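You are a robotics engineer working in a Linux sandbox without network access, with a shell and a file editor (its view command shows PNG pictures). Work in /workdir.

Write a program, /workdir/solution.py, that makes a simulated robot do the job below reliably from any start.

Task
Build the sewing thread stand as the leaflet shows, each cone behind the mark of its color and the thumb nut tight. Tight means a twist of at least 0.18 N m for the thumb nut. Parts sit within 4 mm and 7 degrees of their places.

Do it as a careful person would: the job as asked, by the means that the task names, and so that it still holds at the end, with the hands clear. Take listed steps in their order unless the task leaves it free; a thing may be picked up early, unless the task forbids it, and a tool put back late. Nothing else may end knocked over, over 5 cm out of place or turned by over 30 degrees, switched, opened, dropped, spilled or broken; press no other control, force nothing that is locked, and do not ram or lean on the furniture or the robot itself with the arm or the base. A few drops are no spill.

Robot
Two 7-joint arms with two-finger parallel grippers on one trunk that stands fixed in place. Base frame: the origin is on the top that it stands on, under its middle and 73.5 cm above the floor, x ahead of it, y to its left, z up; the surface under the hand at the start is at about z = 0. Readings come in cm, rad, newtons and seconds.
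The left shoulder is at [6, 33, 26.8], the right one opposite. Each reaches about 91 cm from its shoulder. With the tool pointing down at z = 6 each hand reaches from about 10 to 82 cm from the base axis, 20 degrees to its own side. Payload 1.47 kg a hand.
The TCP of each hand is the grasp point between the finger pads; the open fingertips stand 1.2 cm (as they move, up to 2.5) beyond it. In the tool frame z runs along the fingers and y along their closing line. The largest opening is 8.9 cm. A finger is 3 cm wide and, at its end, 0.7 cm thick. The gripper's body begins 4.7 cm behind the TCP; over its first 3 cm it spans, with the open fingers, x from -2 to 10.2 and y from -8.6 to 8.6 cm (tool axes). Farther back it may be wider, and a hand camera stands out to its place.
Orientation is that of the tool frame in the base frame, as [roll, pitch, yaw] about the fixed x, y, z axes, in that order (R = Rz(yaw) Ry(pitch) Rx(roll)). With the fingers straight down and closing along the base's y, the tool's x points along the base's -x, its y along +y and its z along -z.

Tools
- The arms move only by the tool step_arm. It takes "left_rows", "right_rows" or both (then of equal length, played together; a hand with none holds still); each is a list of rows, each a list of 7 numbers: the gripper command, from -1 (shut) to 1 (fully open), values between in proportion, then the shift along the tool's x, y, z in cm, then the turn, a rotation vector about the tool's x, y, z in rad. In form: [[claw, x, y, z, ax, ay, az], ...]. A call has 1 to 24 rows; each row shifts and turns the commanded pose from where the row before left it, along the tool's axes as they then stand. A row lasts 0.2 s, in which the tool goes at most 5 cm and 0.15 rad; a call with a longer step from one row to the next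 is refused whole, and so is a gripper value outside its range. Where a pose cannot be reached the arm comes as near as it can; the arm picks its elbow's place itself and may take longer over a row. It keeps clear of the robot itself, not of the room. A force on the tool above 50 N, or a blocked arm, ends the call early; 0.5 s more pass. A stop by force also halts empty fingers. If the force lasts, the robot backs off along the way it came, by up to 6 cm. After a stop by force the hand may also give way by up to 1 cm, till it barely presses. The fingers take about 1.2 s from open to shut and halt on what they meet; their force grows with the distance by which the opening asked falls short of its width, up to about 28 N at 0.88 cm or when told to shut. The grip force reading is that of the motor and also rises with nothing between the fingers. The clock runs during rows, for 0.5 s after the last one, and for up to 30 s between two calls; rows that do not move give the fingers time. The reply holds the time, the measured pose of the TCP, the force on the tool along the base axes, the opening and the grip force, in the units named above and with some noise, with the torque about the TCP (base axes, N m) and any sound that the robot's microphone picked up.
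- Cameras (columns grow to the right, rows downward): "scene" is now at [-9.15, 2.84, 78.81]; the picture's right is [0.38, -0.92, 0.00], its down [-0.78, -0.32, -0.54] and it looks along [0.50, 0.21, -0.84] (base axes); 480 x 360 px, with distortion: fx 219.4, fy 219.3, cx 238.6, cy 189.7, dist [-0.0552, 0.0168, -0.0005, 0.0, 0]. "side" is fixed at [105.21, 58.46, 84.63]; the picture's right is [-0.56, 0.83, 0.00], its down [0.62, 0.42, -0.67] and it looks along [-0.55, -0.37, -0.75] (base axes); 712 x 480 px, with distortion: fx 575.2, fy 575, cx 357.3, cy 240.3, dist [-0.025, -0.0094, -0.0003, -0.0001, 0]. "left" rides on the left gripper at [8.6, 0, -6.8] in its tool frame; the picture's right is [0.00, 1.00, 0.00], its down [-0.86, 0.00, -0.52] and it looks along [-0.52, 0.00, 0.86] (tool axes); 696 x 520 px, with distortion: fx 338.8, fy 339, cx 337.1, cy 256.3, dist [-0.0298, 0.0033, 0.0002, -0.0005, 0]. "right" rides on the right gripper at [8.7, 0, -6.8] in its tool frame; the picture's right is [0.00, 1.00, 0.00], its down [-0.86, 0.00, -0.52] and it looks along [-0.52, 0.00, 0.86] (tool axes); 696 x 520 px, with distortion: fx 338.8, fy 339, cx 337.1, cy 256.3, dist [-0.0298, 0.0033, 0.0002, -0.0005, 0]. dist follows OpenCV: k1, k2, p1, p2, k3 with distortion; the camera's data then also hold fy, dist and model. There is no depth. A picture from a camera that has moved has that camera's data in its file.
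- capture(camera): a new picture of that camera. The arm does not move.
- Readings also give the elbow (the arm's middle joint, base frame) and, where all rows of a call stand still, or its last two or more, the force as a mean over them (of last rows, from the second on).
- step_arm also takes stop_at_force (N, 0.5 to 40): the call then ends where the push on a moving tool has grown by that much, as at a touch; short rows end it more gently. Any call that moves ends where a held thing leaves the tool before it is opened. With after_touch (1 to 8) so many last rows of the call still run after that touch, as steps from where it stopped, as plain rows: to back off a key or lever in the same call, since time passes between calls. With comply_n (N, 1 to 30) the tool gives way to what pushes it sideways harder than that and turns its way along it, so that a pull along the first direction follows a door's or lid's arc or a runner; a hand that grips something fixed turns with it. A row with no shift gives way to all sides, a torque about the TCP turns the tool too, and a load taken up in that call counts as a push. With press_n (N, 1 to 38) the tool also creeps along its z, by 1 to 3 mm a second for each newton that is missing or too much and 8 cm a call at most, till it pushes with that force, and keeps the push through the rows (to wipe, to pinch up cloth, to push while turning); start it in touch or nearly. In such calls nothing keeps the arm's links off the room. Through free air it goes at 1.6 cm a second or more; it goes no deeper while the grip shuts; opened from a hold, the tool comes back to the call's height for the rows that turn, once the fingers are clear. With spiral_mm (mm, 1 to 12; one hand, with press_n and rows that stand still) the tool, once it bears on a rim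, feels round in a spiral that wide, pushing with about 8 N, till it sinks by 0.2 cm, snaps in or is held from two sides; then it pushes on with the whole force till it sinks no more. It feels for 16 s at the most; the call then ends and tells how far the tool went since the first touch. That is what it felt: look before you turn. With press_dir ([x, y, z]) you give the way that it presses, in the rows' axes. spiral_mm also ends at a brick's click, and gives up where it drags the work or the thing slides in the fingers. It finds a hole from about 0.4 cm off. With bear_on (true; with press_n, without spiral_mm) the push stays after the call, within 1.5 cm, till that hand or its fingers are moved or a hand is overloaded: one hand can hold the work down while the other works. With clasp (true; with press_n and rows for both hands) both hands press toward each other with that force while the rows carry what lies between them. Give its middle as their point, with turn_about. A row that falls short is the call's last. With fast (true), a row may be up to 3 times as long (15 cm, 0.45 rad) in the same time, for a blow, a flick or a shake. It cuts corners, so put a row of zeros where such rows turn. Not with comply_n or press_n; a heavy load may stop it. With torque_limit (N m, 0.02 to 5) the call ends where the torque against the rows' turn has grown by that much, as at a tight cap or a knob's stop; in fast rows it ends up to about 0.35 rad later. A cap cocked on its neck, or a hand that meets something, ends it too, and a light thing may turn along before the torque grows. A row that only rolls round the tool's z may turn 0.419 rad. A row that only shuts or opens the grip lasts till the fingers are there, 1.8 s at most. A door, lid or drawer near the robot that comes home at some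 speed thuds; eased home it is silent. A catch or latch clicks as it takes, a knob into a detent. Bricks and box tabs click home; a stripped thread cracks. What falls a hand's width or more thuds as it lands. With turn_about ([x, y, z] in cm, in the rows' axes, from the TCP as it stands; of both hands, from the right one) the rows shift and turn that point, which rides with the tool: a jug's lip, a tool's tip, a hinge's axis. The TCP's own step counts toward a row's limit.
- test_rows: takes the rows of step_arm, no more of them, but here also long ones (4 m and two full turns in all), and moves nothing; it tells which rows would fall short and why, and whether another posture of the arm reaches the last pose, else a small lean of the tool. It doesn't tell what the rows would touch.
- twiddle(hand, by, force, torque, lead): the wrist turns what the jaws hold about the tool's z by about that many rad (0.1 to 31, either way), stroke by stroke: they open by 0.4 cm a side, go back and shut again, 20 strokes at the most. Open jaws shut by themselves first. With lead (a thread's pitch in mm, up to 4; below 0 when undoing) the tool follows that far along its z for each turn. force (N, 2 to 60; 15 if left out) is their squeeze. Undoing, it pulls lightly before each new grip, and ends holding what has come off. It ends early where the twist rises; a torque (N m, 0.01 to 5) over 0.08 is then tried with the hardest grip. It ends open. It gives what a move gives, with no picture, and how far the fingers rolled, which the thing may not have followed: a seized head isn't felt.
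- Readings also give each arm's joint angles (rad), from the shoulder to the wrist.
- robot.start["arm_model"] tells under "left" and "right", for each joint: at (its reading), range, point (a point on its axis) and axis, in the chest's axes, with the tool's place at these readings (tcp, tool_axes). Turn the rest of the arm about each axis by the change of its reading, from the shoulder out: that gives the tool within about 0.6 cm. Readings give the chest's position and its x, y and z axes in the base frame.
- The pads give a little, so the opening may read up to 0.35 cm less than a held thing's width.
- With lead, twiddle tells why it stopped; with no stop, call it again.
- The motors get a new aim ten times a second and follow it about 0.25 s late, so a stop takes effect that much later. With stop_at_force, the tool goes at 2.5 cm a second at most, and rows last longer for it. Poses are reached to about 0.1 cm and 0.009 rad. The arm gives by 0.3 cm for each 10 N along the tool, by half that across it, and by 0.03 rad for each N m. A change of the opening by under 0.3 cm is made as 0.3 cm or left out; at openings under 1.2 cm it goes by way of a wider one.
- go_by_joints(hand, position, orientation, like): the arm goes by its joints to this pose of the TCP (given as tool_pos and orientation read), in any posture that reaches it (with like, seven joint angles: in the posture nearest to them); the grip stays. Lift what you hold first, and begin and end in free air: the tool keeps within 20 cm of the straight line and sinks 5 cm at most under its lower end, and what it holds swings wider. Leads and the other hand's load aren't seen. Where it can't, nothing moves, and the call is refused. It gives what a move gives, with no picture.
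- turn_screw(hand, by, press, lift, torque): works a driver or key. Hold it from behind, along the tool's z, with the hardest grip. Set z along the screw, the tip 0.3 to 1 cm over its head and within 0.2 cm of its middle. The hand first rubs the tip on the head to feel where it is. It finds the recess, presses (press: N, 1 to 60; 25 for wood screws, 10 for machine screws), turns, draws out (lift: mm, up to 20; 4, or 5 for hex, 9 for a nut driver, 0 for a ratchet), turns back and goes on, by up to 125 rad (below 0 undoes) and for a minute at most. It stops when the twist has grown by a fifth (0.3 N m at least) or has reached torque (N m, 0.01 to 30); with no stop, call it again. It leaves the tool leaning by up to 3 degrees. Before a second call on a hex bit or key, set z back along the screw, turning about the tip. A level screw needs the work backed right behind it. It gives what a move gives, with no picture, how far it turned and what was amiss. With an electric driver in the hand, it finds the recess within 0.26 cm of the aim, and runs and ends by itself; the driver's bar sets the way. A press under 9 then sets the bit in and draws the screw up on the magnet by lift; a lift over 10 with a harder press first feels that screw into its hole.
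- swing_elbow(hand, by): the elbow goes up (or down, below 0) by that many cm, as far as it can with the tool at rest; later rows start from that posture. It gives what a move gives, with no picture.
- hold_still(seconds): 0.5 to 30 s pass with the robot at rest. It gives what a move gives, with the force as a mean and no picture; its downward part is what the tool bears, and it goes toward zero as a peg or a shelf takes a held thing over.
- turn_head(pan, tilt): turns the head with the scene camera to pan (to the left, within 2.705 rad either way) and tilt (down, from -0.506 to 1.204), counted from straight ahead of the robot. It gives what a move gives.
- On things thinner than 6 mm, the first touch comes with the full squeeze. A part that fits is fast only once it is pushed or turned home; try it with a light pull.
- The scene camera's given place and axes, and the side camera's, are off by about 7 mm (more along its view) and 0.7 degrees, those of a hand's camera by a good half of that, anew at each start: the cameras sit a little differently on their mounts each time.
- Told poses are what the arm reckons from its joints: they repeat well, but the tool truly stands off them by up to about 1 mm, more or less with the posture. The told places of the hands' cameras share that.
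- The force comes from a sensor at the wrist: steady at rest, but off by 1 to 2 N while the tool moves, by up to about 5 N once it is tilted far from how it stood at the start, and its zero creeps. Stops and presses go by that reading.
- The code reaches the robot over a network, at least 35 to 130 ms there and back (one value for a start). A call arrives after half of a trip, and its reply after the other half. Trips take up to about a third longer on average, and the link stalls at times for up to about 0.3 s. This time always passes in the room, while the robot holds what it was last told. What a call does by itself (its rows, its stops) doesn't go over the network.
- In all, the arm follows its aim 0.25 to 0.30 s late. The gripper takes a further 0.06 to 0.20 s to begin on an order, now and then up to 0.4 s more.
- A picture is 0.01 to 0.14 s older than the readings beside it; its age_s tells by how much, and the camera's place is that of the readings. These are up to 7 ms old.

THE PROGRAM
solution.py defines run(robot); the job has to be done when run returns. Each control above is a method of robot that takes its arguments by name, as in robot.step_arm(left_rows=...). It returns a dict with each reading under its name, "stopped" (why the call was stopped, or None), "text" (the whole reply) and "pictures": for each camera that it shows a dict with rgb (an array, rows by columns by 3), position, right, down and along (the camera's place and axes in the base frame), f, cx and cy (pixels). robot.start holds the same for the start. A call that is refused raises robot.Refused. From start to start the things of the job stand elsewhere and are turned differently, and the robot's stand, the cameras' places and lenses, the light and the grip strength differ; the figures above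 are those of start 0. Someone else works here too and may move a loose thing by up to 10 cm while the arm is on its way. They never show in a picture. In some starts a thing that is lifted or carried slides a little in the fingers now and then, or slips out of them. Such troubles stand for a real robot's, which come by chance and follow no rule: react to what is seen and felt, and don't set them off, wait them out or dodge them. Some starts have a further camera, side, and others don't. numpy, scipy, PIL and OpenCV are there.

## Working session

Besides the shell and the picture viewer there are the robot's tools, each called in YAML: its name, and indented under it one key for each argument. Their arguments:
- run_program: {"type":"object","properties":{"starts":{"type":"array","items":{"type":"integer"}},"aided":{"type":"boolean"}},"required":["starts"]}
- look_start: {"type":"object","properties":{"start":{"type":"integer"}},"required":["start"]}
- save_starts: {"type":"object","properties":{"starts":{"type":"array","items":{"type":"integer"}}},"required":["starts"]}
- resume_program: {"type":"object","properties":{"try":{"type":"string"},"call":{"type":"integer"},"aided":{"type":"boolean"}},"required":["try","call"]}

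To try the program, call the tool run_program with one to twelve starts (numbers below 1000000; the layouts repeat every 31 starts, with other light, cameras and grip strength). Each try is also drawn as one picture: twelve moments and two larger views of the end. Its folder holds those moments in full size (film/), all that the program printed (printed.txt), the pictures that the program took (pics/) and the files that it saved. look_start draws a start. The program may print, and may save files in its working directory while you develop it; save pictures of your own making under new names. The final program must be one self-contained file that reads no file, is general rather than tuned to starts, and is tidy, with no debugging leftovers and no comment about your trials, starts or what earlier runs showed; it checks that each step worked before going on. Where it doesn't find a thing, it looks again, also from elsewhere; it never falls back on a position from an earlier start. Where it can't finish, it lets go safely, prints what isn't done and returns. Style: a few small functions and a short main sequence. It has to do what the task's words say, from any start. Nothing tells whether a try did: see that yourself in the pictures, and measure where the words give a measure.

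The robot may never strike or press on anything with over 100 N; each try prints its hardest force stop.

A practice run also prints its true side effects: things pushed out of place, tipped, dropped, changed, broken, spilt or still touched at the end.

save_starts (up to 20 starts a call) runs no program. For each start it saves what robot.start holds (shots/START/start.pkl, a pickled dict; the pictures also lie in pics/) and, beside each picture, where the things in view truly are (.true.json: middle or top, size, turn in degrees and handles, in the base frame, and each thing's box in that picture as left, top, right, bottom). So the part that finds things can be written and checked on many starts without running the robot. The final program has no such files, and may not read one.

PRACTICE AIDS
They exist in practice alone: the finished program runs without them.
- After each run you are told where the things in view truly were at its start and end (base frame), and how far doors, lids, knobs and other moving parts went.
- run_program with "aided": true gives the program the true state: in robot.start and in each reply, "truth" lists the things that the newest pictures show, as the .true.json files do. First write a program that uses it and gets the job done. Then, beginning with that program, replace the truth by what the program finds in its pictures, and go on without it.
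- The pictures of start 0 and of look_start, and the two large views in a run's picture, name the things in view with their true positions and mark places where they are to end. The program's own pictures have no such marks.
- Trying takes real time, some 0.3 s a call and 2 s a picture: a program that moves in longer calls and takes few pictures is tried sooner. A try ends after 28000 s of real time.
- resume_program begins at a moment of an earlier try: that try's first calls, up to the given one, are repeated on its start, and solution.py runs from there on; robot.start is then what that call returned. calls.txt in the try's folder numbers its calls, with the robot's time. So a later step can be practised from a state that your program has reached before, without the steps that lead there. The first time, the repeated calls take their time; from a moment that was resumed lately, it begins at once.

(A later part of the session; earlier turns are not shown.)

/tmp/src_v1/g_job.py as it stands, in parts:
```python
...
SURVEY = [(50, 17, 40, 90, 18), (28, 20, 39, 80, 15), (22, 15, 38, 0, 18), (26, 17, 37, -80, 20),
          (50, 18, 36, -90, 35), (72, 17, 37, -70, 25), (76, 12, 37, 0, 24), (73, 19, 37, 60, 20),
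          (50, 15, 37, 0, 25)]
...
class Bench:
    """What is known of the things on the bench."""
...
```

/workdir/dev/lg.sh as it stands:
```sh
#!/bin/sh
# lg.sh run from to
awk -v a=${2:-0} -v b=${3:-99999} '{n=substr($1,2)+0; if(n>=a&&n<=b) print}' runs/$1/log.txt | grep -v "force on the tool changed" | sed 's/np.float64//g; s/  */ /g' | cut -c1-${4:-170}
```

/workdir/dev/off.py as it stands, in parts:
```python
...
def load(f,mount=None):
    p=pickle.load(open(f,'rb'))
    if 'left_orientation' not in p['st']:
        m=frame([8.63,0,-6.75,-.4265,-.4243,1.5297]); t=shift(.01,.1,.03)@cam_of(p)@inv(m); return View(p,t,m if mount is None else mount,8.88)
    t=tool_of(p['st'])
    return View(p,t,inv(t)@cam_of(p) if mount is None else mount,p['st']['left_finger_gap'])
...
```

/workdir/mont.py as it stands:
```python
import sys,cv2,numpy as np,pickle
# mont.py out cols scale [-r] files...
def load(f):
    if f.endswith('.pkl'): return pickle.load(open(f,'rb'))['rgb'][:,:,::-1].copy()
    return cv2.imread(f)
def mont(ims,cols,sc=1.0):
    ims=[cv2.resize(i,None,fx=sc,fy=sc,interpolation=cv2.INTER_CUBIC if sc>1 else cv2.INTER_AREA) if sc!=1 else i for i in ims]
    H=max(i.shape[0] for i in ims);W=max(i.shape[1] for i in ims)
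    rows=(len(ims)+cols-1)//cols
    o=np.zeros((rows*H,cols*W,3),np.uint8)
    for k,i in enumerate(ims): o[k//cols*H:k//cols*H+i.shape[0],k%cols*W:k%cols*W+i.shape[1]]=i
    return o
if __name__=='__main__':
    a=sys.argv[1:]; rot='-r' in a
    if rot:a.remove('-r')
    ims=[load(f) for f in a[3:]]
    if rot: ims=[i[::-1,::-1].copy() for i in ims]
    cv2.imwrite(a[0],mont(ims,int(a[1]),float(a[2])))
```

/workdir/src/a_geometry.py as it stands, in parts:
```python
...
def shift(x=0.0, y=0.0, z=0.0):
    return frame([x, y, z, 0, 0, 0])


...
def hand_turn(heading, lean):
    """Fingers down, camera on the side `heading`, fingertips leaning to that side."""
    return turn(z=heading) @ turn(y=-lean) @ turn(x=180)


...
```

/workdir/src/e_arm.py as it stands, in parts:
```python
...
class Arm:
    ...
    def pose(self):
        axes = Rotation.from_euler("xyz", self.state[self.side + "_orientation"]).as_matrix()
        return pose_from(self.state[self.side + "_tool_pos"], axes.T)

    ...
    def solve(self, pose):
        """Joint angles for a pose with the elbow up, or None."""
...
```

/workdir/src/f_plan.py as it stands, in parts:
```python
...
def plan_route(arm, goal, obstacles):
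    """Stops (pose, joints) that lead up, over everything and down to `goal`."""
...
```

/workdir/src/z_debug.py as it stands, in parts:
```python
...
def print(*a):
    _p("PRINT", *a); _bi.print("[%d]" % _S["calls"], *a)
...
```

```bash
cd /workdir && dev/lg.sh 013_start4 415 500 | cut -c1-130 | head -60; cat > dev/t6.py <<'E'
exec(open('/workdir/dev/off.py').read())
import types
for s in range(40):
    st=pickle.load(open(f'shots/{s}/start.pkl','rb')); b=Bench(types.SimpleNamespace(start=st)); a=b.arm
    x,y,z,h,l=SURVEY[0]; g=shift(x,y,z)@hand_turn(h,l)@shift(*-a.mount[:3,3])
    try: r=plan_route(a,g,b.things); ok='ok'
    except Setback as e: ok='FAIL'
    print(s,ok,a.pose[:3,3],a.joints,a.solve(a.pose),'R',b.other_arm.pose[:3,3]) if ok!='ok' or s<2 else 0
E
python dev/t6.py
```

```text
[416 778s] sight v72 nut True sup 1.00 moved [ 1.15 -1.04 -0.64 -0.08 -0.33 0. ] err(mm) [ 0.3 -1.2 0.9] tilt 2.1/0
[419 784s] sight v73 nut True sup 0.94 moved [-0.17 0.03 -0.25 -0.03 -0.08 -0. ] err(mm) [ 0.3 -1.1 0.6] tilt 2.0/0
[421 787s] taken gap 2.76
[421 787s] PUT nut [50.02 6.65 17.31]
[425 796s] grip v74 sup 0.86 moved [-4.96 -0.01 -2.18 -0.06 0.27 0. ] err(mm) [-2.6 -2.9 -1.9] tilt 0.3/2
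[425 796s] sight v74 guide True sup 0.87 moved [ 0.01 0.54 0.05 -0.05 -0.09 0.19] err(mm) [ 0.2 -0. 0.2] tilt 0.5/0
[429 802s] centre [ 0.96 -0.57 -0.28] 4
[430 803s] centre [-0.29 0.13 1. ] 1
[431 805s] lower 0.22 F [-0.1, 0.0, 1.0] gap 2.72
[434 807s] grip v75 sup 0.97 moved [-0.01 -0.02 0.01 -0.04 0.01 0. ] err(mm) [-3. -2.4 -1.7] tilt 0.4/2
[434 807s] sight v75 guide True sup 0.88 moved [ 0.23 -0.15 0.05 0.12 0.04 -0.09] err(mm) [ 0.5 -0.2 0.2] tilt 0.3/0
[438 811s] centre [-0.45 0.59 -0.65] 4
[439 813s] lower 0.21 F [-0.3, 0.2, 0.8] gap 2.72
[442 815s] grip v76 sup 0.97 moved [-0. -0.01 0. -0.04 0. -0. ] err(mm) [-2.6 -2.2 -1.8] tilt 0.3/2
[442 815s] sight v76 guide True sup 0.85 moved [ 0.01 0.37 -0.11 0.11 0.11 0.1 ] err(mm) [0.5 0.2 0.1] tilt 0.2/0
[443 816s] centre [-0.04 -0.28 -0.68] 1
[444 818s] lower 0.22 F [-0.2, 0.2, 0.9] gap 2.72
[447 820s] grip v77 sup 0.94 moved [-0. -0.02 0. -0.04 0. 0. ] err(mm) [-3. -3. -1.4] tilt 0.3/2
[447 820s] sight v77 guide True sup 0.87 moved [-0.08 -0.31 0.07 0.09 0.14 -0.16] err(mm) [ 0.4 -0.1 0.2] tilt 0.2/0
[448 821s] centre [ 0.14 -0.22 0.13] 1
[449 824s] lower 0.21 F [-0.5, 0.0, 0.9] gap 2.72
[452 826s] grip v78 sup 0.97 moved [-0. -0.03 -0.01 -0.04 0.01 0. ] err(mm) [-2.3 -2.6 -2. ] tilt 0.3/2
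[452 826s] sight v78 guide True sup 0.92 moved [ 0.01 -0.02 0.07 0.03 -0.05 0.06] err(mm) [ 0.4 -0.1 0.3] tilt 0.2/0
[456 829s] centre [-1.09 0. 0.57] 4
[457 831s] lower 0.20 F [-0.5, 0.3, 0.8] gap 2.72
[460 833s] grip v79 sup 1.00 moved [-0.01 -0.02 0.01 -0.04 0.01 0. ] err(mm) [-2.5 -2.2 -1.6] tilt 0.3/2
[460 833s] sight v79 guide True sup 0.89 moved [ 0.41 0.24 -0.08 0.04 -0.07 -0.02] err(mm) [0.8 0.1 0.2] tilt 0.1/0
[462 835s] centre [-0. 0.38 -0.48] 2
[463 838s] lower 0.22 F [-0.6, -0.1, 1.0] gap 2.72
[466 839s] grip v80 sup 0.95 moved [ 0. -0.01 -0. -0.04 0. 0. ] err(mm) [-2.5 -2.6 -1.8] tilt 0.2/2
[466 839s] sight v80 guide True sup 0.86 moved [-0.36 -0.23 -0.08 0.09 -0.04 0.08] err(mm) [ 0.5 -0.1 0.1] tilt 0.0/0
[470 843s] centre [ 0.29 0.18 -0.79] 4
[471 845s] lower 0.22 F [-0.4, 0.3, 1.4] gap 2.72
[474 847s] grip v81 sup 0.97 moved [ 0. -0.01 -0.01 -0.04 -0. -0. ] err(mm) [-3.2 -2.2 -1.6] tilt 0.3/1
[474 847s] sight v81 guide True sup 0.87 moved [-0.07 0.28 0.04 0.03 0.02 -0.13] err(mm) [0.4 0.1 0.1] tilt 0.1/0
[475 848s] centre [ 0.34 0.19 -0.58] 1
[476 850s] lower 0.21 F [-0.5, 0.1, 1.1] gap 2.72
[479 852s] grip v82 sup 0.97 moved [ 0. -0.01 -0.01 -0.04 0. -0. ] err(mm) [-2.5 -2.4 -1.8] tilt 0.6/1
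[479 852s] sight v82 guide True sup 0.86 moved [ 0.22 -0.22 -0.05 0.06 0.01 0.07] err(mm) [ 0.6 -0.1 0.1] tilt 0.1/0
[480 853s] centre [0.04 0.01 0.11] 1
[481 856s] lower 0.22 F [-0.7, 0.3, 1.1] gap 2.72
[484 858s] grip v83 sup 0.95 moved [-0. -0.01 -0.01 -0.04 0.01 0. ] err(mm) [-3.3 -2.2 -1.8] tilt 0.4/2
[484 858s] sight v83 guide True sup 0.85 moved [-0.07 -0.06 -0.1 0.01 0.09 -0.02] err(mm) [ 0.5 -0.1 -0. ] tilt 0.2/0
[488 861s] centre [ 0.24 -0.08 -0.65] 4
[489 863s] lower 0.24 F [-0.6, 0.3, 1.2] gap 2.72
[492 865s] grip v84 sup 0.97 moved [-0.01 -0.02 0. -0.04 0.04 0. ] err(mm) [-2.3 -2.2 -1.7] tilt 0.3/1
[492 865s] sight v84 guide True sup 0.87 moved [ 0.22 0.25 0.03 -0.04 -0. -0.1 ] err(mm) [0.8 0.1 0. ] tilt 0.2/0
[494 867s] centre [ 0.17 0.04 -0.64] 2
[495 870s] lower -0.22 F [-1.5, 0.6, 3.1] gap 2.72
[496 871s] lower -0.16 F [-2.2, 0.6, 7.4] gap 2.72
[500 878s] sight v85 nut True sup 0.92 moved [ 0.03 0.71 0.32 -1.3 0.77 0. ] err(mm) [-0.4 -0.6 -1.3] tilt 1.1/0
0 ok [41.49 40.28 28.53] [-0.94 -0.5   0.61  2.25  0.29  1.32  2.67] [-0.2  -0.39  0.    2.26  0.    1.27  2.94] R [39.05 -3.77 31.61]
1 ok [22.92 69.31 35.36] [-1.65 -0.29  0.43  1.95  0.12  1.46  1.9 ] [-1.13 -0.26  0.    1.95  0.    1.45  2.01] R [46.35 -0.06 26.61]
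3 FAIL [41.63 33.89 30.88] [ 0.94 -0.61 -0.73  2.2  -0.4   1.44 -2.78] None R [38.86 -4.72 32.06]
10 FAIL [40.7  34.07 26.76] [-1.   -0.66  0.77  2.33  0.45  1.35  2.69] None R [46.3  -0.11 25.58]
12 FAIL [40.39 33.73 28.01] [ 1.02 -0.71 -0.79  2.3  -0.49  1.41 -2.69] None R [51.12 -1.35 28.56]
13 FAIL [42.09 32.86 27.03] [ 0.96 -0.59 -0.77  2.29 -0.41  1.32 -2.76] None R [38.58 -6.87 28.22]
15 FAIL [38.79 36.66 33.54] [-0.96 -0.65  0.6   2.19  0.35  1.52  2.66] None R [46.06  4.8  25.72]
19 FAIL [41.02 34.18 25.72] [ 1.07 -0.73 -0.87  2.33 -0.55  1.37 -2.67] None R [46.22  1.84 27.06]
21 FAIL [35.53 29.56 33.69] [ 0.99 -0.79 -0.56  2.25 -0.39  1.59 -2.58] None R [39.02 -3.23 30.4 ]
24 FAIL [44.91 37.12 28.77] [ 1.35 -0.84 -1.04  2.12 -0.7   1.55 -2.62] None R [46.28  1.64 35.26]
27 FAIL [46.89 37.13 25.73] [-0.93 -0.3   0.75  2.18  0.22  1.2   2.85] None R [46.17  2.9  26.58]
28 FAIL [36.39 28.58 34.93] [ 0.71 -0.64 -0.39  2.21 -0.23  1.54 -2.74] None R [53.98 -6.27 27.57]
30 FAIL [41.46 33.66 25.7 ] [-0.86 -0.56  0.7   2.34  0.36  1.26  2.79] None R [53.83  2.78 25.07]
36 FAIL [33.73 31.7  35.  ] [ 1.11 -0.94 -0.6   2.24 -0.48  1.72 -2.5 ] None R [46.17 -2.77 32.12]
37 FAIL [38.63 36.9  29.05] [ 1.18 -0.98 -0.85  2.28 -0.68  1.62 -2.57] None R [46.22  2.15 25.14]
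```

```bash
cd /workdir && cat build.sh && wc -l src/*.py && cat src/a_geometry.py src/b_kit.py
```

```text
#!/bin/sh
cd /workdir
if [ "$1" = final ]; then cat src/[a-y]_*.py > solution.py; else cat src/[a-z]_*.py > solution.py; fi
python -c "import ast;ast.parse(open('solution.py').read())" && wc -l solution.py
  186 src/a_geometry.py
  111 src/b_kit.py
  152 src/c_vision.py
  123 src/d_search.py
  140 src/e_arm.py
  166 src/f_plan.py
  152 src/g_bench.py
  142 src/h_handle.py
  206 src/i_steps.py
   84 src/z_debug.py
 1462 total
"""Builds the sewing thread stand.

The left arm does the work. Its hand camera finds every part by matching the
part's outline to the edges in the pictures. Lengths are in cm, poses are 4x4
matrices, and a part's own frame lies at the middle of its underside.
"""
from dataclasses import dataclass
from functools import lru_cache
from itertools import permutations, product

import cv2
import numpy as np
from numpy.linalg import inv, norm
from scipy.ndimage import map_coordinates
from scipy.optimize import least_squares
from scipy.spatial.transform import Rotation


class Setback(Exception):
    """A step did not work out and may be tried again."""


class Lost(Setback):
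    """A thing is not where it was thought to be."""


# ------------------------------------------------------------------- poses

def frame(step):
    """The pose for [x, y, z, rotation vector], or a stack of poses for a stack of steps."""
    step = np.asarray(step, float)
    pose = np.zeros(step.shape[:-1] + (4, 4))
    pose[..., :3, :3] = Rotation.from_rotvec(step[..., 3:]).as_matrix()
    pose[..., :3, 3] = step[..., :3]
    pose[..., 3, 3] = 1
    return pose


def step_of(pose):
    return np.r_[pose[:3, 3], Rotation.from_matrix(pose[:3, :3]).as_rotvec()]


def shift(x=0.0, y=0.0, z=0.0):
    return frame([x, y, z, 0, 0, 0])


def turn(x=0.0, y=0.0, z=0.0):
    """A turn by a rotation vector given in degrees."""
    return frame(np.radians([0, 0, 0, x, y, z]))


def apply(pose, points):
    return points @ np.swapaxes(pose[..., :3, :3], -1, -2) + pose[..., None, :3, 3]


def tilt_between(a, b):
    """The angle in degrees between the z axes of two poses."""
    return np.degrees(np.arccos(np.clip(a[:3, 2] @ b[:3, 2], -1, 1)))


def upright(pose, like):
    """A slightly leaning pose, with its z axis set along that of `like`."""
    return pose @ frame([0, 0, 0, *np.cross([0, 0, 1], like[:3, 2] @ pose[:3, :3])])


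def hand_turn(heading, lean):
    """Fingers down, camera on the side `heading`, fingertips leaning to that side."""
    return turn(z=heading) @ turn(y=-lean) @ turn(x=180)


# ------------------------------------------------------------------ shapes

@dataclass
class Solid:
    """An upright box or tapered rod. `drawn` names its visible edges: top, bottom, sides."""
    low: np.ndarray
    high: np.ndarray
    radii: tuple
    drawn: str

    def distance(self, points):
        """How far the points lie outside (below 0: inside)."""
        offset = points - (self.low + self.high) / 2
        beyond = np.abs(offset) - (self.high - self.low) / 2
        if self.radii:
            radius = np.interp(points[..., 2], [self.low[2], self.high[2]], self.radii)
            beyond = np.stack([norm(offset[..., :2], axis=-1) - radius, beyond[..., 2]], -1)
        return norm(beyond.clip(0), axis=-1) + beyond.max(-1).clip(None, 0)

    def hides(self, points, eye, margin):
        """Which points this solid, grown by `margin`, hides from an eye in its housing."""
        ray = eye - points + 1e-9
        ray *= 1 - 3.5 / norm(ray, axis=1, keepdims=True)
        ends = (np.array([[self.low - margin], [self.high + margin]]) - points) / ray
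        enter, leave = ends.min(0).max(1).clip(0), ends.max(0).min(1).clip(None, 1)
        if not self.radii:
            return enter < leave
        along = np.linspace(enter, leave, 9)[..., None]
        return (enter < leave) & (self.distance(points + along * ray).min(0) < margin)

    def outline(self, height, spacing, most=16):
        """Points round the solid at a share of its height, and the directions there."""
        centre, half = (self.low + self.high) / 2, (self.high - self.low) / 2
        centre[2] = np.interp(height, [0, 1], [self.low[2], self.high[2]])
        if self.radii:
            radius = np.interp(height, [0, 1], self.radii)
            angles = 2 * np.pi * spread(np.clip(6.3 * radius / spacing, 12, 2 * most))
            x, y = np.cos(angles), np.sin(angles)
            return centre + radius * np.c_[x, y, 0 * x], np.c_[-y, x, 0 * x]
        points, ways = [], []
        for way, side in product(np.eye(3)[:2], (-1, 1)):
            shares = 2 * spread(np.clip(2 * half @ way / spacing, 2, most)) - 1
            points += [centre + half * (t * way + side * way[[1, 0, 2]]) for t in shares]
            ways += [way] * len(shares)
        return np.array(points), np.array(ways)

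    def edges(self, spacing):
        """Rows of point, direction, radius, taper and side; side is 0 but on a rod's flanks."""
        rows = []
        for height, letter in enumerate("bt"):
            if letter in self.drawn:
                rows += [[*p, *way, 0, 0, 0] for p, way in zip(*self.outline(height, spacing))]
        length = self.high[2] - self.low[2]
        for share in spread(np.clip(length / spacing, 2, 12)) if "s" in self.drawn else []:
            z = self.low[2] + share * length
            if self.radii:
                x, y = (self.low + self.high)[:2] / 2
                radius, taper = np.interp(share, [0, 1], self.radii), np.diff(self.radii)[0] / length
                rows += [[x, y, z, 0, 0, 1, radius, taper, side] for side in (-1, 1)]
            else:
                corners = product(*zip(self.low[:2], self.high[:2]))
                rows += [[x, y, z, 0, 0, 1, 0, 0, 0] for x, y in corners]
        return rows


def spread(count):
    return (np.arange(int(count)) + 0.5) / int(count)


def box(length, width, z0, z1, drawn="", x=0.0, y=0.0):
    return Solid(np.array([x - length / 2, y - width / 2, z0]),
                 np.array([x + length / 2, y + width / 2, z1]), (), drawn)


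def rod(r0, r1, z0, z1, drawn="", x=0.0, y=0.0):
    r = max(r0, r1)
    return Solid(np.array([x - r, y - r, z0]), np.array([x + r, y + r, z1]), (r0, r1), drawn)


def hole(radius, z, x=0.0, y=0.0):
    return rod(radius, radius, z, z, "t", x, y)


class Shape:
    """Solids that make up one thing; those with no height are lines on its faces."""

    def __init__(self, *solids, spacing=0.35):
        self.solids = [s for s in solids if s.high[2] > s.low[2]]
        self.rows = np.array([row for s in solids for row in s.edges(spacing)])
        self.bounds = Solid(np.min([s.low for s in solids], 0), np.max([s.high for s in solids], 0), (), "")
        self.height = self.bounds.high[2]
        self.skin = np.vstack([s.outline(height, 0.9)[0] for s in self.solids for height in
                               np.linspace(0, 1, 2 + int(s.high[2] - s.low[2]))])

    def distance(self, points):
        return np.min([s.distance(points) for s in self.solids], 0)

    def hides(self, points, eye, margin):
        hidden = self.bounds.hides(points, eye, margin + 0.2)
        if hidden.any():
            hidden[hidden] = np.any([s.hides(points[hidden], eye, margin) for s in self.solids], 0)
        return hidden

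    def edges(self, eye, which=slice(None)):
        """Edge points and directions as seen from `eye` (one place or a stack of them)."""
        rows = self.rows[which]
        radius, taper, side = rows[:, 6:].T
        sight = eye[..., None, :] - rows[:, :3]
        level = np.hypot(sight[..., 0], sight[..., 1]) + 1e-9
        cos = ((radius + taper * sight[..., 2]) / level).clip(-1, 1)
        sin = side * np.sqrt(1 - cos ** 2)
        x, y = sight[..., 0] / level, sight[..., 1] / level
        outward = np.stack([x * cos - y * sin, y * cos + x * sin, 0 * x], -1)
        return rows[:, :3] + radius[:, None] * outward, rows[:, 3:6] + taper[:, None] * outward


# ----------------------------------------------------------------- the kit

BOARD_TOP = 0.9
BOSSES = (-8.5, 0.0, 8.5)
SOCKET_Y, MARK_Y = -6.0, 2.65
PLATE_TOP, BOSS_TOP, SOCKET_TOP = 1.4, 2.8, 3.6
SADDLE_FLOOR = 13.5

FOOT = Shape(
    box(25.0, 11.2, 0, 1.2, "t", y=-2.13), box(24.4, 10.6, 1.2, PLATE_TOP, y=-2.13),
    box(2.66, 2.15, PLATE_TOP, 3.57, "t", y=SOCKET_Y), box(1.67, 1.19, 3.57, 3.57, "t", y=SOCKET_Y),
    *[rod(1.22, 1.22, PLATE_TOP, 2.67, "t", x) for x in BOSSES],
    *[hole(0.45, 2.67, x) for x in BOSSES],
    *[box(2.43, 0.83, PLATE_TOP, PLATE_TOP, "t", x, MARK_Y) for x in BOSSES])
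MAST = Shape(
    box(1.58, 1.08, 0, 12.95, "bs"),
    box(2.35, 2.86, 12.95, SADDLE_FLOOR, "b"),
    box(2.35, 2.36, SADDLE_FLOOR, SADDLE_FLOOR, "t"),
    *[box(2.35, 0.25, SADDLE_FLOOR, 13.9, "t", y=y) for y in (-1.305, 1.305)],
    rod(0.39, 0.39, SADDLE_FLOOR, 15.4, "ts"))
SPINDLE = Shape(rod(0.4, 0.4, 0, 7.92, "bts"))
HOLDER = Shape(
    rod(2.2, 2.2, 0, 0.42, "t"), rod(1.25, 1.25, 0.42, 1.8, "s"),
    rod(1.25, 0.95, 1.8, 3.25, "ts"), hole(0.485, 3.25))
CONE = Shape(
    rod(2.18, 2.18, 0, 0.5, "b"), rod(2.2, 1.71, 0.5, 6.49, "ts"), rod(1.7, 1.16, 6.49, 6.84),
    rod(1.155, 1.155, 6.84, 7.24, "bt"), hole(0.89, 7.24))
GUIDE = Shape(
    box(21.0, 2.2, 0, 0.8, "t"), hole(0.45, 0.8),
    *[hole(0.27, 0.8, x) for x in (-9.0, -3.5, 3.5, 9.0)])
NUT = Shape(rod(1.0, 1.0, 0, 0.4), rod(1.39, 1.39, 0.4, 1.6, "ts"), hole(0.45, 1.6), spacing=0.25)
BOARD = Shape(
    box(76.0, 23.5, 0, BOARD_TOP, "t"),
    box(2.7, 2.2, BOARD_TOP, 3.1, "t", 17.0, -7.5),
    *[rod(1.14, 1.14, BOARD_TOP, 1.85, "t", x, 3.0) for x in (-16.0, -20.5, -25.0)],
    *[box(1.0, 3.6, BOARD_TOP, 2.1, "", x, 7.5) for x in (18.5, 30.5)])
LEAFLET = Shape(box(42.0, 30.0, -8.0, 0, y=15.0), box(42.0, 9.5, 0, 0, "t", y=4.75),
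                box(15.1, 6.8, 0, 0, "t", 10.05, 4.6))
LEAFLET_SLOPE = 60.4
TABLE = Shape(box(200.0, 200.0, -5.0, 0, "t"))
PILLAR = Shape(rod(6.4, 6.4, 0, 2.0, "t"), rod(5.2, 5.2, 2.0, 16.0), rod(6.5, 6.5, 16.0, 33.0))


@dataclass
class Grip:
    """A way to hold a part."""
    width: float         # between the fingers
    tips: float          # height of the fingertips over the part's underside
    leans: tuple         # of the hand against the part's axis, the best first
    bite: float = None   # for a part on its side: how far the fingertips reach past its axis
    heading: float = 0   # of the hand round that axis
    along: float = 0     # how far from that axis it is gripped


@dataclass
class Kind:
    """How a kind of part is handled."""
    symmetry: int        # it looks the same after a turn by this many degrees
    depth: float         # how far it sinks into or over what takes it
    play: float          # it is home when it stops less than this over its place
    grips: list
    drop_tilts: tuple    # tilts at which it can be set down on the board


SIDEWAYS = (70, 80, -60, -70, 60, 90, -50, -80)
KINDS = {
    "mast": Kind(180, 2.2, 0.4, [
        Grip(2.9, 11.9, (0, 15, 30, -15)),
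        Grip(1.1, 8.0, SIDEWAYS, 0.8), Grip(1.6, 8.0, SIDEWAYS, 0.7, heading=90)], ()),
    "spindle": Kind(15, 1.4, 0.4, [
        Grip(0.8, 5.0, (15, 25, 5, 35, 45, -15)), Grip(0.8, 4.0, SIDEWAYS, 0.1)], ()),
    "holder": Kind(15, 6.6, 0.4, [
        Grip(2.45, 0.7, (25, 35, 15, 45, 55, 0, -15)), Grip(2.45, 1.1, (25, 45, 0, -20)),
        Grip(2.45, 0.7, (90, 80, 100, -70, -90), 0.6)], (0, 35, -35)),
    "cone": Kind(15, 6.1, 0.4, [
        Grip(3.8, 3.2, (20, 30, 10, 0, 40, -15, 50)), Grip(3.7, 4.2, (20, 0, 40)),
        Grip(3.9, 2.8, SIDEWAYS, 1.4)], (0,)),
    "guide": Kind(180, 2.0, 0.26, [
        Grip(2.2, -0.3, (10, 0, 20, -10), along=3.2), Grip(2.2, 0.25, (0, 10), along=3.2)], (0,)),
    "nut": Kind(15, 0.5, 0.26, [
        Grip(2.75, 0.4, (0, 10, -10, 20, -20, 30, 45)),
        Grip(2.75, 0.0, (70, 80, -60, -70), 1.0)], (0, 25, -25))}


@lru_cache
def hand_shape(gap):
    """The gripper with its camera, in the tool frame."""
    half, tip = gap / 2, fingertip(gap)
    fingers = [solid for side in (-1, 1) for solid in (
        box(3.0, 0.75, tip - 1.9, tip, y=side * (half + 0.375)),
        box(3.0, 1.4, tip - 4.4, tip - 1.9, y=side * (half + 0.7)),
        box(2.6, 2.8, -4.7, tip - 4.4, y=side * (half + 1.4)))]
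    knuckles = box(1.8, min(17.2, 10.6 + gap), -9.0, -2.8 - 0.25 * gap)
    return Shape(*fingers, knuckles, box(5.8, 10.0, -8.0, -4.7), box(7.5, 10.0, -15.0, -8.0),
                 box(2.6, 3.4, -11.6, -8.0, x=-4.5), box(5.0, 1.2, -12.5, -8.0, x=6.0),
                 box(3.4, 2.8, -9.8, -6.2, x=9.5))


def fingertip(gap):
    """How far the fingertips stand beyond the TCP."""
    return np.sqrt(5.47 ** 2 - (gap / 2 - 0.95) ** 2) - 3.0


@dataclass(eq=False)
class Thing:
    name: str
    shape: Shape
    pose: np.ndarray
    colour: str = ""
```

```bash
cd /workdir && cat src/c_vision.py src/d_search.py
```

```text
# ------------------------------------------------------------------ vision

DIRECTIONS = 8
RANDOM = np.random.default_rng(0)


class View:
    """A picture from a hand camera, with its edges and the hand as it stood."""

    def __init__(self, picture, tool, mount, gap):
        self.lens = np.array([[picture["f"], 0, picture["cx"]],
                              [0, picture["fy"], picture["cy"]], [0, 0, 1]])
        rgb = cv2.undistort(picture["rgb"].astype(np.float32), self.lens, np.array(picture["dist"]))
        self.rgb = cv2.GaussianBlur(rgb, (0, 0), 0.7)
        self.tool, self.mount = tool, mount
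        self.hand = Thing("hand", hand_shape(round(gap, 1)), tool)
        self.find_edges()

    def find_edges(self):
        """For each direction, the distance of every pixel from an edge that runs that way."""
        dx, dy = (cv2.Sobel(self.rgb, cv2.CV_32F, *order) / 8 for order in ((1, 0), (0, 1)))
        self.faint = max(1.5, 2.5 * np.median(np.hypot(dx, dy).max(-1)))
        edge = cv2.Canny((16 * dx).astype(np.int16), (16 * dy).astype(np.int16),
                         16 * self.faint, 32 * self.faint, L2gradient=True) > 0
        across = np.arctan2(2 * (dx * dy).sum(-1), (dx * dx - dy * dy).sum(-1))
        self.edge_distance = np.array([
            cv2.distanceTransform(
                (~edge | (np.cos(across - 2 * np.pi * k / DIRECTIONS) < 0.75)).astype(np.uint8),
                cv2.DIST_L2, 3) for k in range(DIRECTIONS)])
        self.edge_distance[:, [0, -1]] = self.edge_distance[:, :, [0, -1]] = 99

    @property
    def camera(self):
        return self.tool @ self.mount

    def eye(self, pose):
        """Where the camera is in the frame of `pose`."""
        return ((self.camera[:3, 3] - pose[..., :3, 3])[..., None, :] @ pose[..., :3, :3])[..., 0, :]

    def project(self, pose, points):
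        seen = apply(inv(self.camera) @ pose, points) @ self.lens.T
        return seen[..., :2] / seen[..., 2:].clip(0.1)

    def trace(self, shape, pose, which):
        """Pixels of a shape's edge points, and the unit normals there."""
        points, ways = shape.edges(self.eye(pose), which)
        pixels = self.project(pose, points)
        along = self.project(pose, points + 0.01 * ways) - pixels + 1e-12
        return pixels, along[..., ::-1] * [1, -1] / norm(along, axis=-1, keepdims=True)

    def shows(self, pose, points, others):
        """Which points lie in the picture and behind neither the hand nor other things."""
        pixels = self.project(pose, points)
        free = ((pixels > 6) & (pixels < np.array(self.rgb.shape[1::-1]) - 6)).all(-1)
        for other in [self.hand, *others]:
            free &= ~other.shape.hides(apply(inv(other.pose) @ pose, points), self.eye(other.pose), 0.06)
        return free

    def visible_edges(self, shape, pose, others=()):
        points, _ = shape.edges(self.eye(pose))
        free = self.shows(pose, points, others) & ~shape.hides(points, self.eye(pose), -0.03)
        return np.flatnonzero(free & (apply(pose, points)[:, 2] > -0.3))

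    def closeness(self, shape, poses, which, tolerance):
        """For each pose and edge point: 1 on a matching edge, 0 beyond `tolerance` pixels."""
        pixels, normals = self.trace(shape, poses, which)
        way = np.rint(np.arctan2(normals[..., 1], normals[..., 0]) * DIRECTIONS / np.pi)
        column, row = np.moveaxis(np.rint(pixels).clip(0, np.array(self.rgb.shape[1::-1]) - 1), -1, 0)
        distance = self.edge_distance[way.astype(int) % DIRECTIONS, row.astype(int), column.astype(int)]
        return (1 - distance / tolerance).clip(0)

    def sample(self, pixels):
        where = np.moveaxis(pixels, -1, 0)[::-1]
        return np.stack([map_coordinates(self.rgb[..., k], where, order=1, mode="nearest")
                         for k in range(3)], -1)

    def snap(self, shape, pose, which, reach):
        """The edge that each edge point meets within `reach` pixels: place, normal, found or not."""
        pixels, normals = self.trace(shape, pose, which)
        steps = np.arange(-reach - 1.5, reach + 1.6, 0.25)
        line = self.sample(pixels[:, None] + steps[:, None] * normals[:, None])
        slope, steps = norm(line[:, 4:] - line[:, :-4], axis=-1) / np.sqrt(3), steps[2:-2]
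        peak = (slope[:, 4:-4] >= slope[:, 2:-6]) & (slope[:, 4:-4] >= slope[:, 6:-2])
        merit = peak * np.sqrt(slope[:, 4:-4]) * np.exp(-0.7 * (steps[4:-4] / reach) ** 2)
        best = merit.argmax(1) + 4
        top = slope[np.arange(len(best)), best]
        weight = (slope - 0.7 * top[:, None]).clip(1e-9) * (np.abs(steps - steps[best, None]) < 1.1)
        offset = weight @ steps / weight.sum(1)
        return pixels + offset[:, None] * normals, normals, peak.any(1) & (top > self.faint)


def misses(view, shape, poses, which, targets, normals):
    """By how many pixels the edge points miss the edges that they were snapped to."""
    points, _ = shape.edges(view.eye(poses), which)
    return ((view.project(poses, points) - targets) * normals).sum(-1)


def snap_all(shape, pose, views, others, reach):
    """For each view: its edge points that meet an edge, with those edges."""
    matches = []
    for view in views:
        which = view.visible_edges(shape, pose, others)
        targets, normals, found = view.snap(shape, pose, which, reach)
        matches.append((which[found], targets[found], normals[found]))
    return matches


def support(shape, pose, views, others=()):
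    """The share of a shape's visible outline that the pictures show."""
    hits = [view.closeness(shape, pose, view.visible_edges(shape, pose, others), 1.5) > 0
            for view in views]
    return sum(map(np.sum, hits)) / max(sum(map(len, hits)), 0.2 * len(views) * len(shape.rows))


def is_in_sight(shape, pose, views, others):
    """Whether enough of a shape is in view to tell if it is there."""
    return np.mean([len(view.visible_edges(shape, pose, others)) for view in views]) > 0.2 * len(shape.rows)


def locate(shape, views, guess, slack, others=(), pivot=None):
    """The pose near `guess` that fits the pictures best.

    `slack` is how far it is likely off, as a step in the frame `pivot`, or in its own.
    """
    pivot = guess if pivot is None else pivot
    slack = np.array(slack, float)

    def pose_at(steps):
        return pivot @ frame(steps * slack) @ inv(pivot) @ guess

    step = np.zeros(6)
    for scale, tolerance in ((1.0, 7), (0.5, 4.5), (0.25, 3), (0.12, 2.5)):
        steps = step + np.r_[np.zeros((1, 6)), scale * RANDOM.normal(size=(400, 6))]
        poses = pose_at(steps)
        near = np.hstack([view.closeness(shape, poses, thin(view.visible_edges(shape, poses[0], others)),
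                                         tolerance) for view in views])
        step = steps[np.argmax(near.sum(1) / (near.shape[1] + 1) - 0.004 * (steps ** 2).sum(1))]
    for reach in (3.0, 2.0, 1.5, 1.5):
        matches = snap_all(shape, pose_at(step), views, others, reach)
        for _ in range(3):
            poses = pose_at(step + 0.01 * np.r_[np.zeros((1, 6)), np.eye(6)])
            off = np.hstack([misses(view, shape, poses, *match) for view, match in zip(views, matches)])
            slopes = (off[1:] - off[0]) / 0.01
            weighted = slopes * 0.5 / (1 + (3 * off[0] / reach) ** 2)
            step = step - np.linalg.solve(weighted @ slopes.T + np.eye(6), weighted @ off[0] + step)
    return pose_at(step)


def thin(which, most=70):
    return which[(spread(most) * len(which)).astype(int)] if len(which) > most else which


# ---------------------------------------------------------- finding things

def sweep(shape, views, rests, pitch, known):
    """The likeliest poses among the known things, the best first; `rests` are the ways it may lie."""
    spots = np.array([(x, y, 0, 0, 0, 0) for x in np.arange(-2, 98, pitch) for y in np.arange(-14, 44, pitch)])
    spots = spots[~is_taken(spots[:, :3] + [0, 0, 1.5], known)]
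    poses = (frame(spots)[:, None] @ np.array(rests)).reshape(-1, 4, 4)
    from_above = shape.edges(np.array([3.0, 3.0, 30.0]))[0]
    usual = np.flatnonzero(~shape.hides(from_above, np.array([3.0, 3.0, 30.0]), -0.03))
    for count, keep in ((17, 20000), (60, 4000)):
        scores = np.hstack([
            [view.closeness(shape, chunk, thin(usual, count), 1.5 + 6 * pitch).mean(1) for view in views]
            for chunk in np.array_split(poses, len(poses) // 2000 + 1)])
        poses = poses[np.argsort(-np.sort(scores, 0)[-3:].sum(0))[:keep]]
    best = []
    while len(poses) and len(best) < 30:
        best.append(poses[0])
        poses = poses[norm((poses - poses[0])[:, :3, 3], axis=1) > 2.0]
    return best


def calibrate(views, poses):
    """The camera's true mount and the foot's pose, from the foot's pose as each view shows it."""
    def unpack(x):
        return views[0].mount @ frame(x[:6]), poses[0] @ frame(x[6:])

    def errors(x):
        mount, foot = unpack(x)
        as_seen = views[0].mount @ inv(mount)
        return np.hstack([0.5 * x[:3], 30 * x[3:6]] + [
            misses(view, FOOT, view.tool @ as_seen @ inv(view.tool) @ foot, *match)
            for view, match in zip(views, matches)])

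    matches = [snap_all(FOOT, pose, [view], (), 1.5)[0] for view, pose in zip(views, poses)]
    rough = least_squares(errors, np.zeros(12)).x
    return unpack(least_squares(errors, rough, loss="cauchy", f_scale=0.4).x)


def standing(heights=(0, BOARD_TOP), yaws=(0,)):
    return [shift(z=z) @ turn(z=yaw) for z in heights for yaw in yaws]


def resting(shape, tilt):
    """A tilted shape, lifted to rest on the level of its frame."""
    return shift(z=-apply(tilt, shape.skin)[:, 2].min()) @ tilt


def lying(shape, *tilts):
    return [pose @ resting(shape, tilt) for pose in standing(yaws=range(0, 360, 8)) for tilt in tilts]


@dataclass
class Search:
    """How a kind of thing is looked for."""
    shape: Shape
    rests: list    # how it may stand
    fallen: list   # how it may lie
    pitch: float   # of the grid of places
    slack: tuple   # how far a place on that grid may be off
    least: float   # support that a match needs


ASKEW = [shift(z=0.7) @ turn(z=yaw) @ turn(x=19) for yaw in range(0, 360, 45)]
SEARCHES = {
    "leaflet": Search(LEAFLET, [shift(z=0.5) @ turn(z=yaw) @ turn(x=LEAFLET_SLOPE) for yaw in range(132, 229, 4)],
                      [], 1.5, (1, 1, 0.5, 0.02, 0.04, 0.04), 0.55),
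    "board": Search(BOARD, standing([0], range(0, 360, 3)), [], 2.0, (1.2, 1.2, 0.1, 0.002, 0.002, 0.03), 0.35),
    "foot": Search(FOOT, standing([BOARD_TOP], range(0, 360, 6)), [], 1.2, (0.7, 0.7, 0.5, 0.02, 0.02, 0.06), 0.55),
    "cone": Search(CONE, standing() + ASKEW, lying(CONE, turn(y=94.7)), 0.7, (0.4, 0.4, 0.3, 0.1, 0.1, 0), 0.62),
    "guide": Search(GUIDE, standing([2.1], range(0, 180, 5)), standing(yaws=range(0, 180, 5)),
                    0.9, (0.6, 0.4, 0.4, 0.03, 0.02, 0.05), 0.55),
    "mast": Search(MAST, standing([BOARD_TOP], range(0, 180, 15)),
                   lying(MAST, turn(y=87.2), turn(y=86) @ turn(z=90)), 0.6, (0.3, 0.3, 0.2, 0.02, 0.02, 0.1), 0.45),
    "holder": Search(HOLDER, standing() + ASKEW, lying(HOLDER, turn(y=114)), 0.6, (0.4, 0.4, 0.4, 0.15, 0.15, 0), 0.58),
    "nut": Search(NUT, standing(), lying(NUT, turn(y=90)), 0.5, (0.3, 0.3, 0.3, 0.06, 0.06, 0), 0.7),
    "spindle": Search(SPINDLE, standing([BOARD_TOP]), lying(SPINDLE, turn(y=90)), 0.35, (0.2, 0.2, 0.1, 0.02, 0.02, 0), 0.42)}


def middle(thing):
    return (thing.pose @ shift(z=thing.shape.height / 2))[:3, 3]


def is_taken(points, things):
    """Which points lie within one of the things; the board's cups and blocks hold parts."""
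    inside = [other.shape.distance(apply(inv(other.pose), np.atleast_2d(points))) < 0.1
              for other in things if other.name != "board"]
    return np.any(inside + [np.zeros(len(np.atleast_2d(points)), bool)], 0)


def find(name, count, views, known, guesses=()):
    """Up to `count` things of one name, apart from those already known."""
    search, found = SEARCHES[name], []
    for rests in filter(None, (search.rests, search.fallen)):
        rated = []
        for pose in [*guesses, *sweep(search.shape, views, rests, search.pitch, known + found)]:
            thing = Thing(name, search.shape, pose)
            if len(rated) < 2 * count + 3 + len(guesses) and not is_taken(middle(thing), known + found):
                thing.pose = locate(thing.shape, views, pose, search.slack, known + found)
                rated.append((support(thing.shape, thing.pose, views, known + found), thing))
        for quality, thing in sorted(rated, key=lambda pair: -pair[0]):
            if len(found) < count and quality > search.least and not is_taken(middle(thing), known + found):
                found.append(thing)
        if len(found) == count:
            break
    return found


HUES = {"red": 3.0, "yellow": 48.0, "blue": 222.0}


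def name_colours(samples):
    """A different colour name for each set of RGB samples."""
    def mismatch(rgb, colour):
        hue = cv2.cvtColor(np.median(rgb, 0).astype(np.float32)[None, None], cv2.COLOR_RGB2HSV)[0, 0, 0]
        return abs((hue - HUES[colour] + 180) % 360 - 180)

    return min(permutations(HUES, len(samples)), key=lambda names: sum(map(mismatch, samples, names)))


def colours_at(views, pose, points, others=()):
    return np.vstack([view.sample(view.project(pose, points)[view.shows(pose, points, others)]) for view in views])
```

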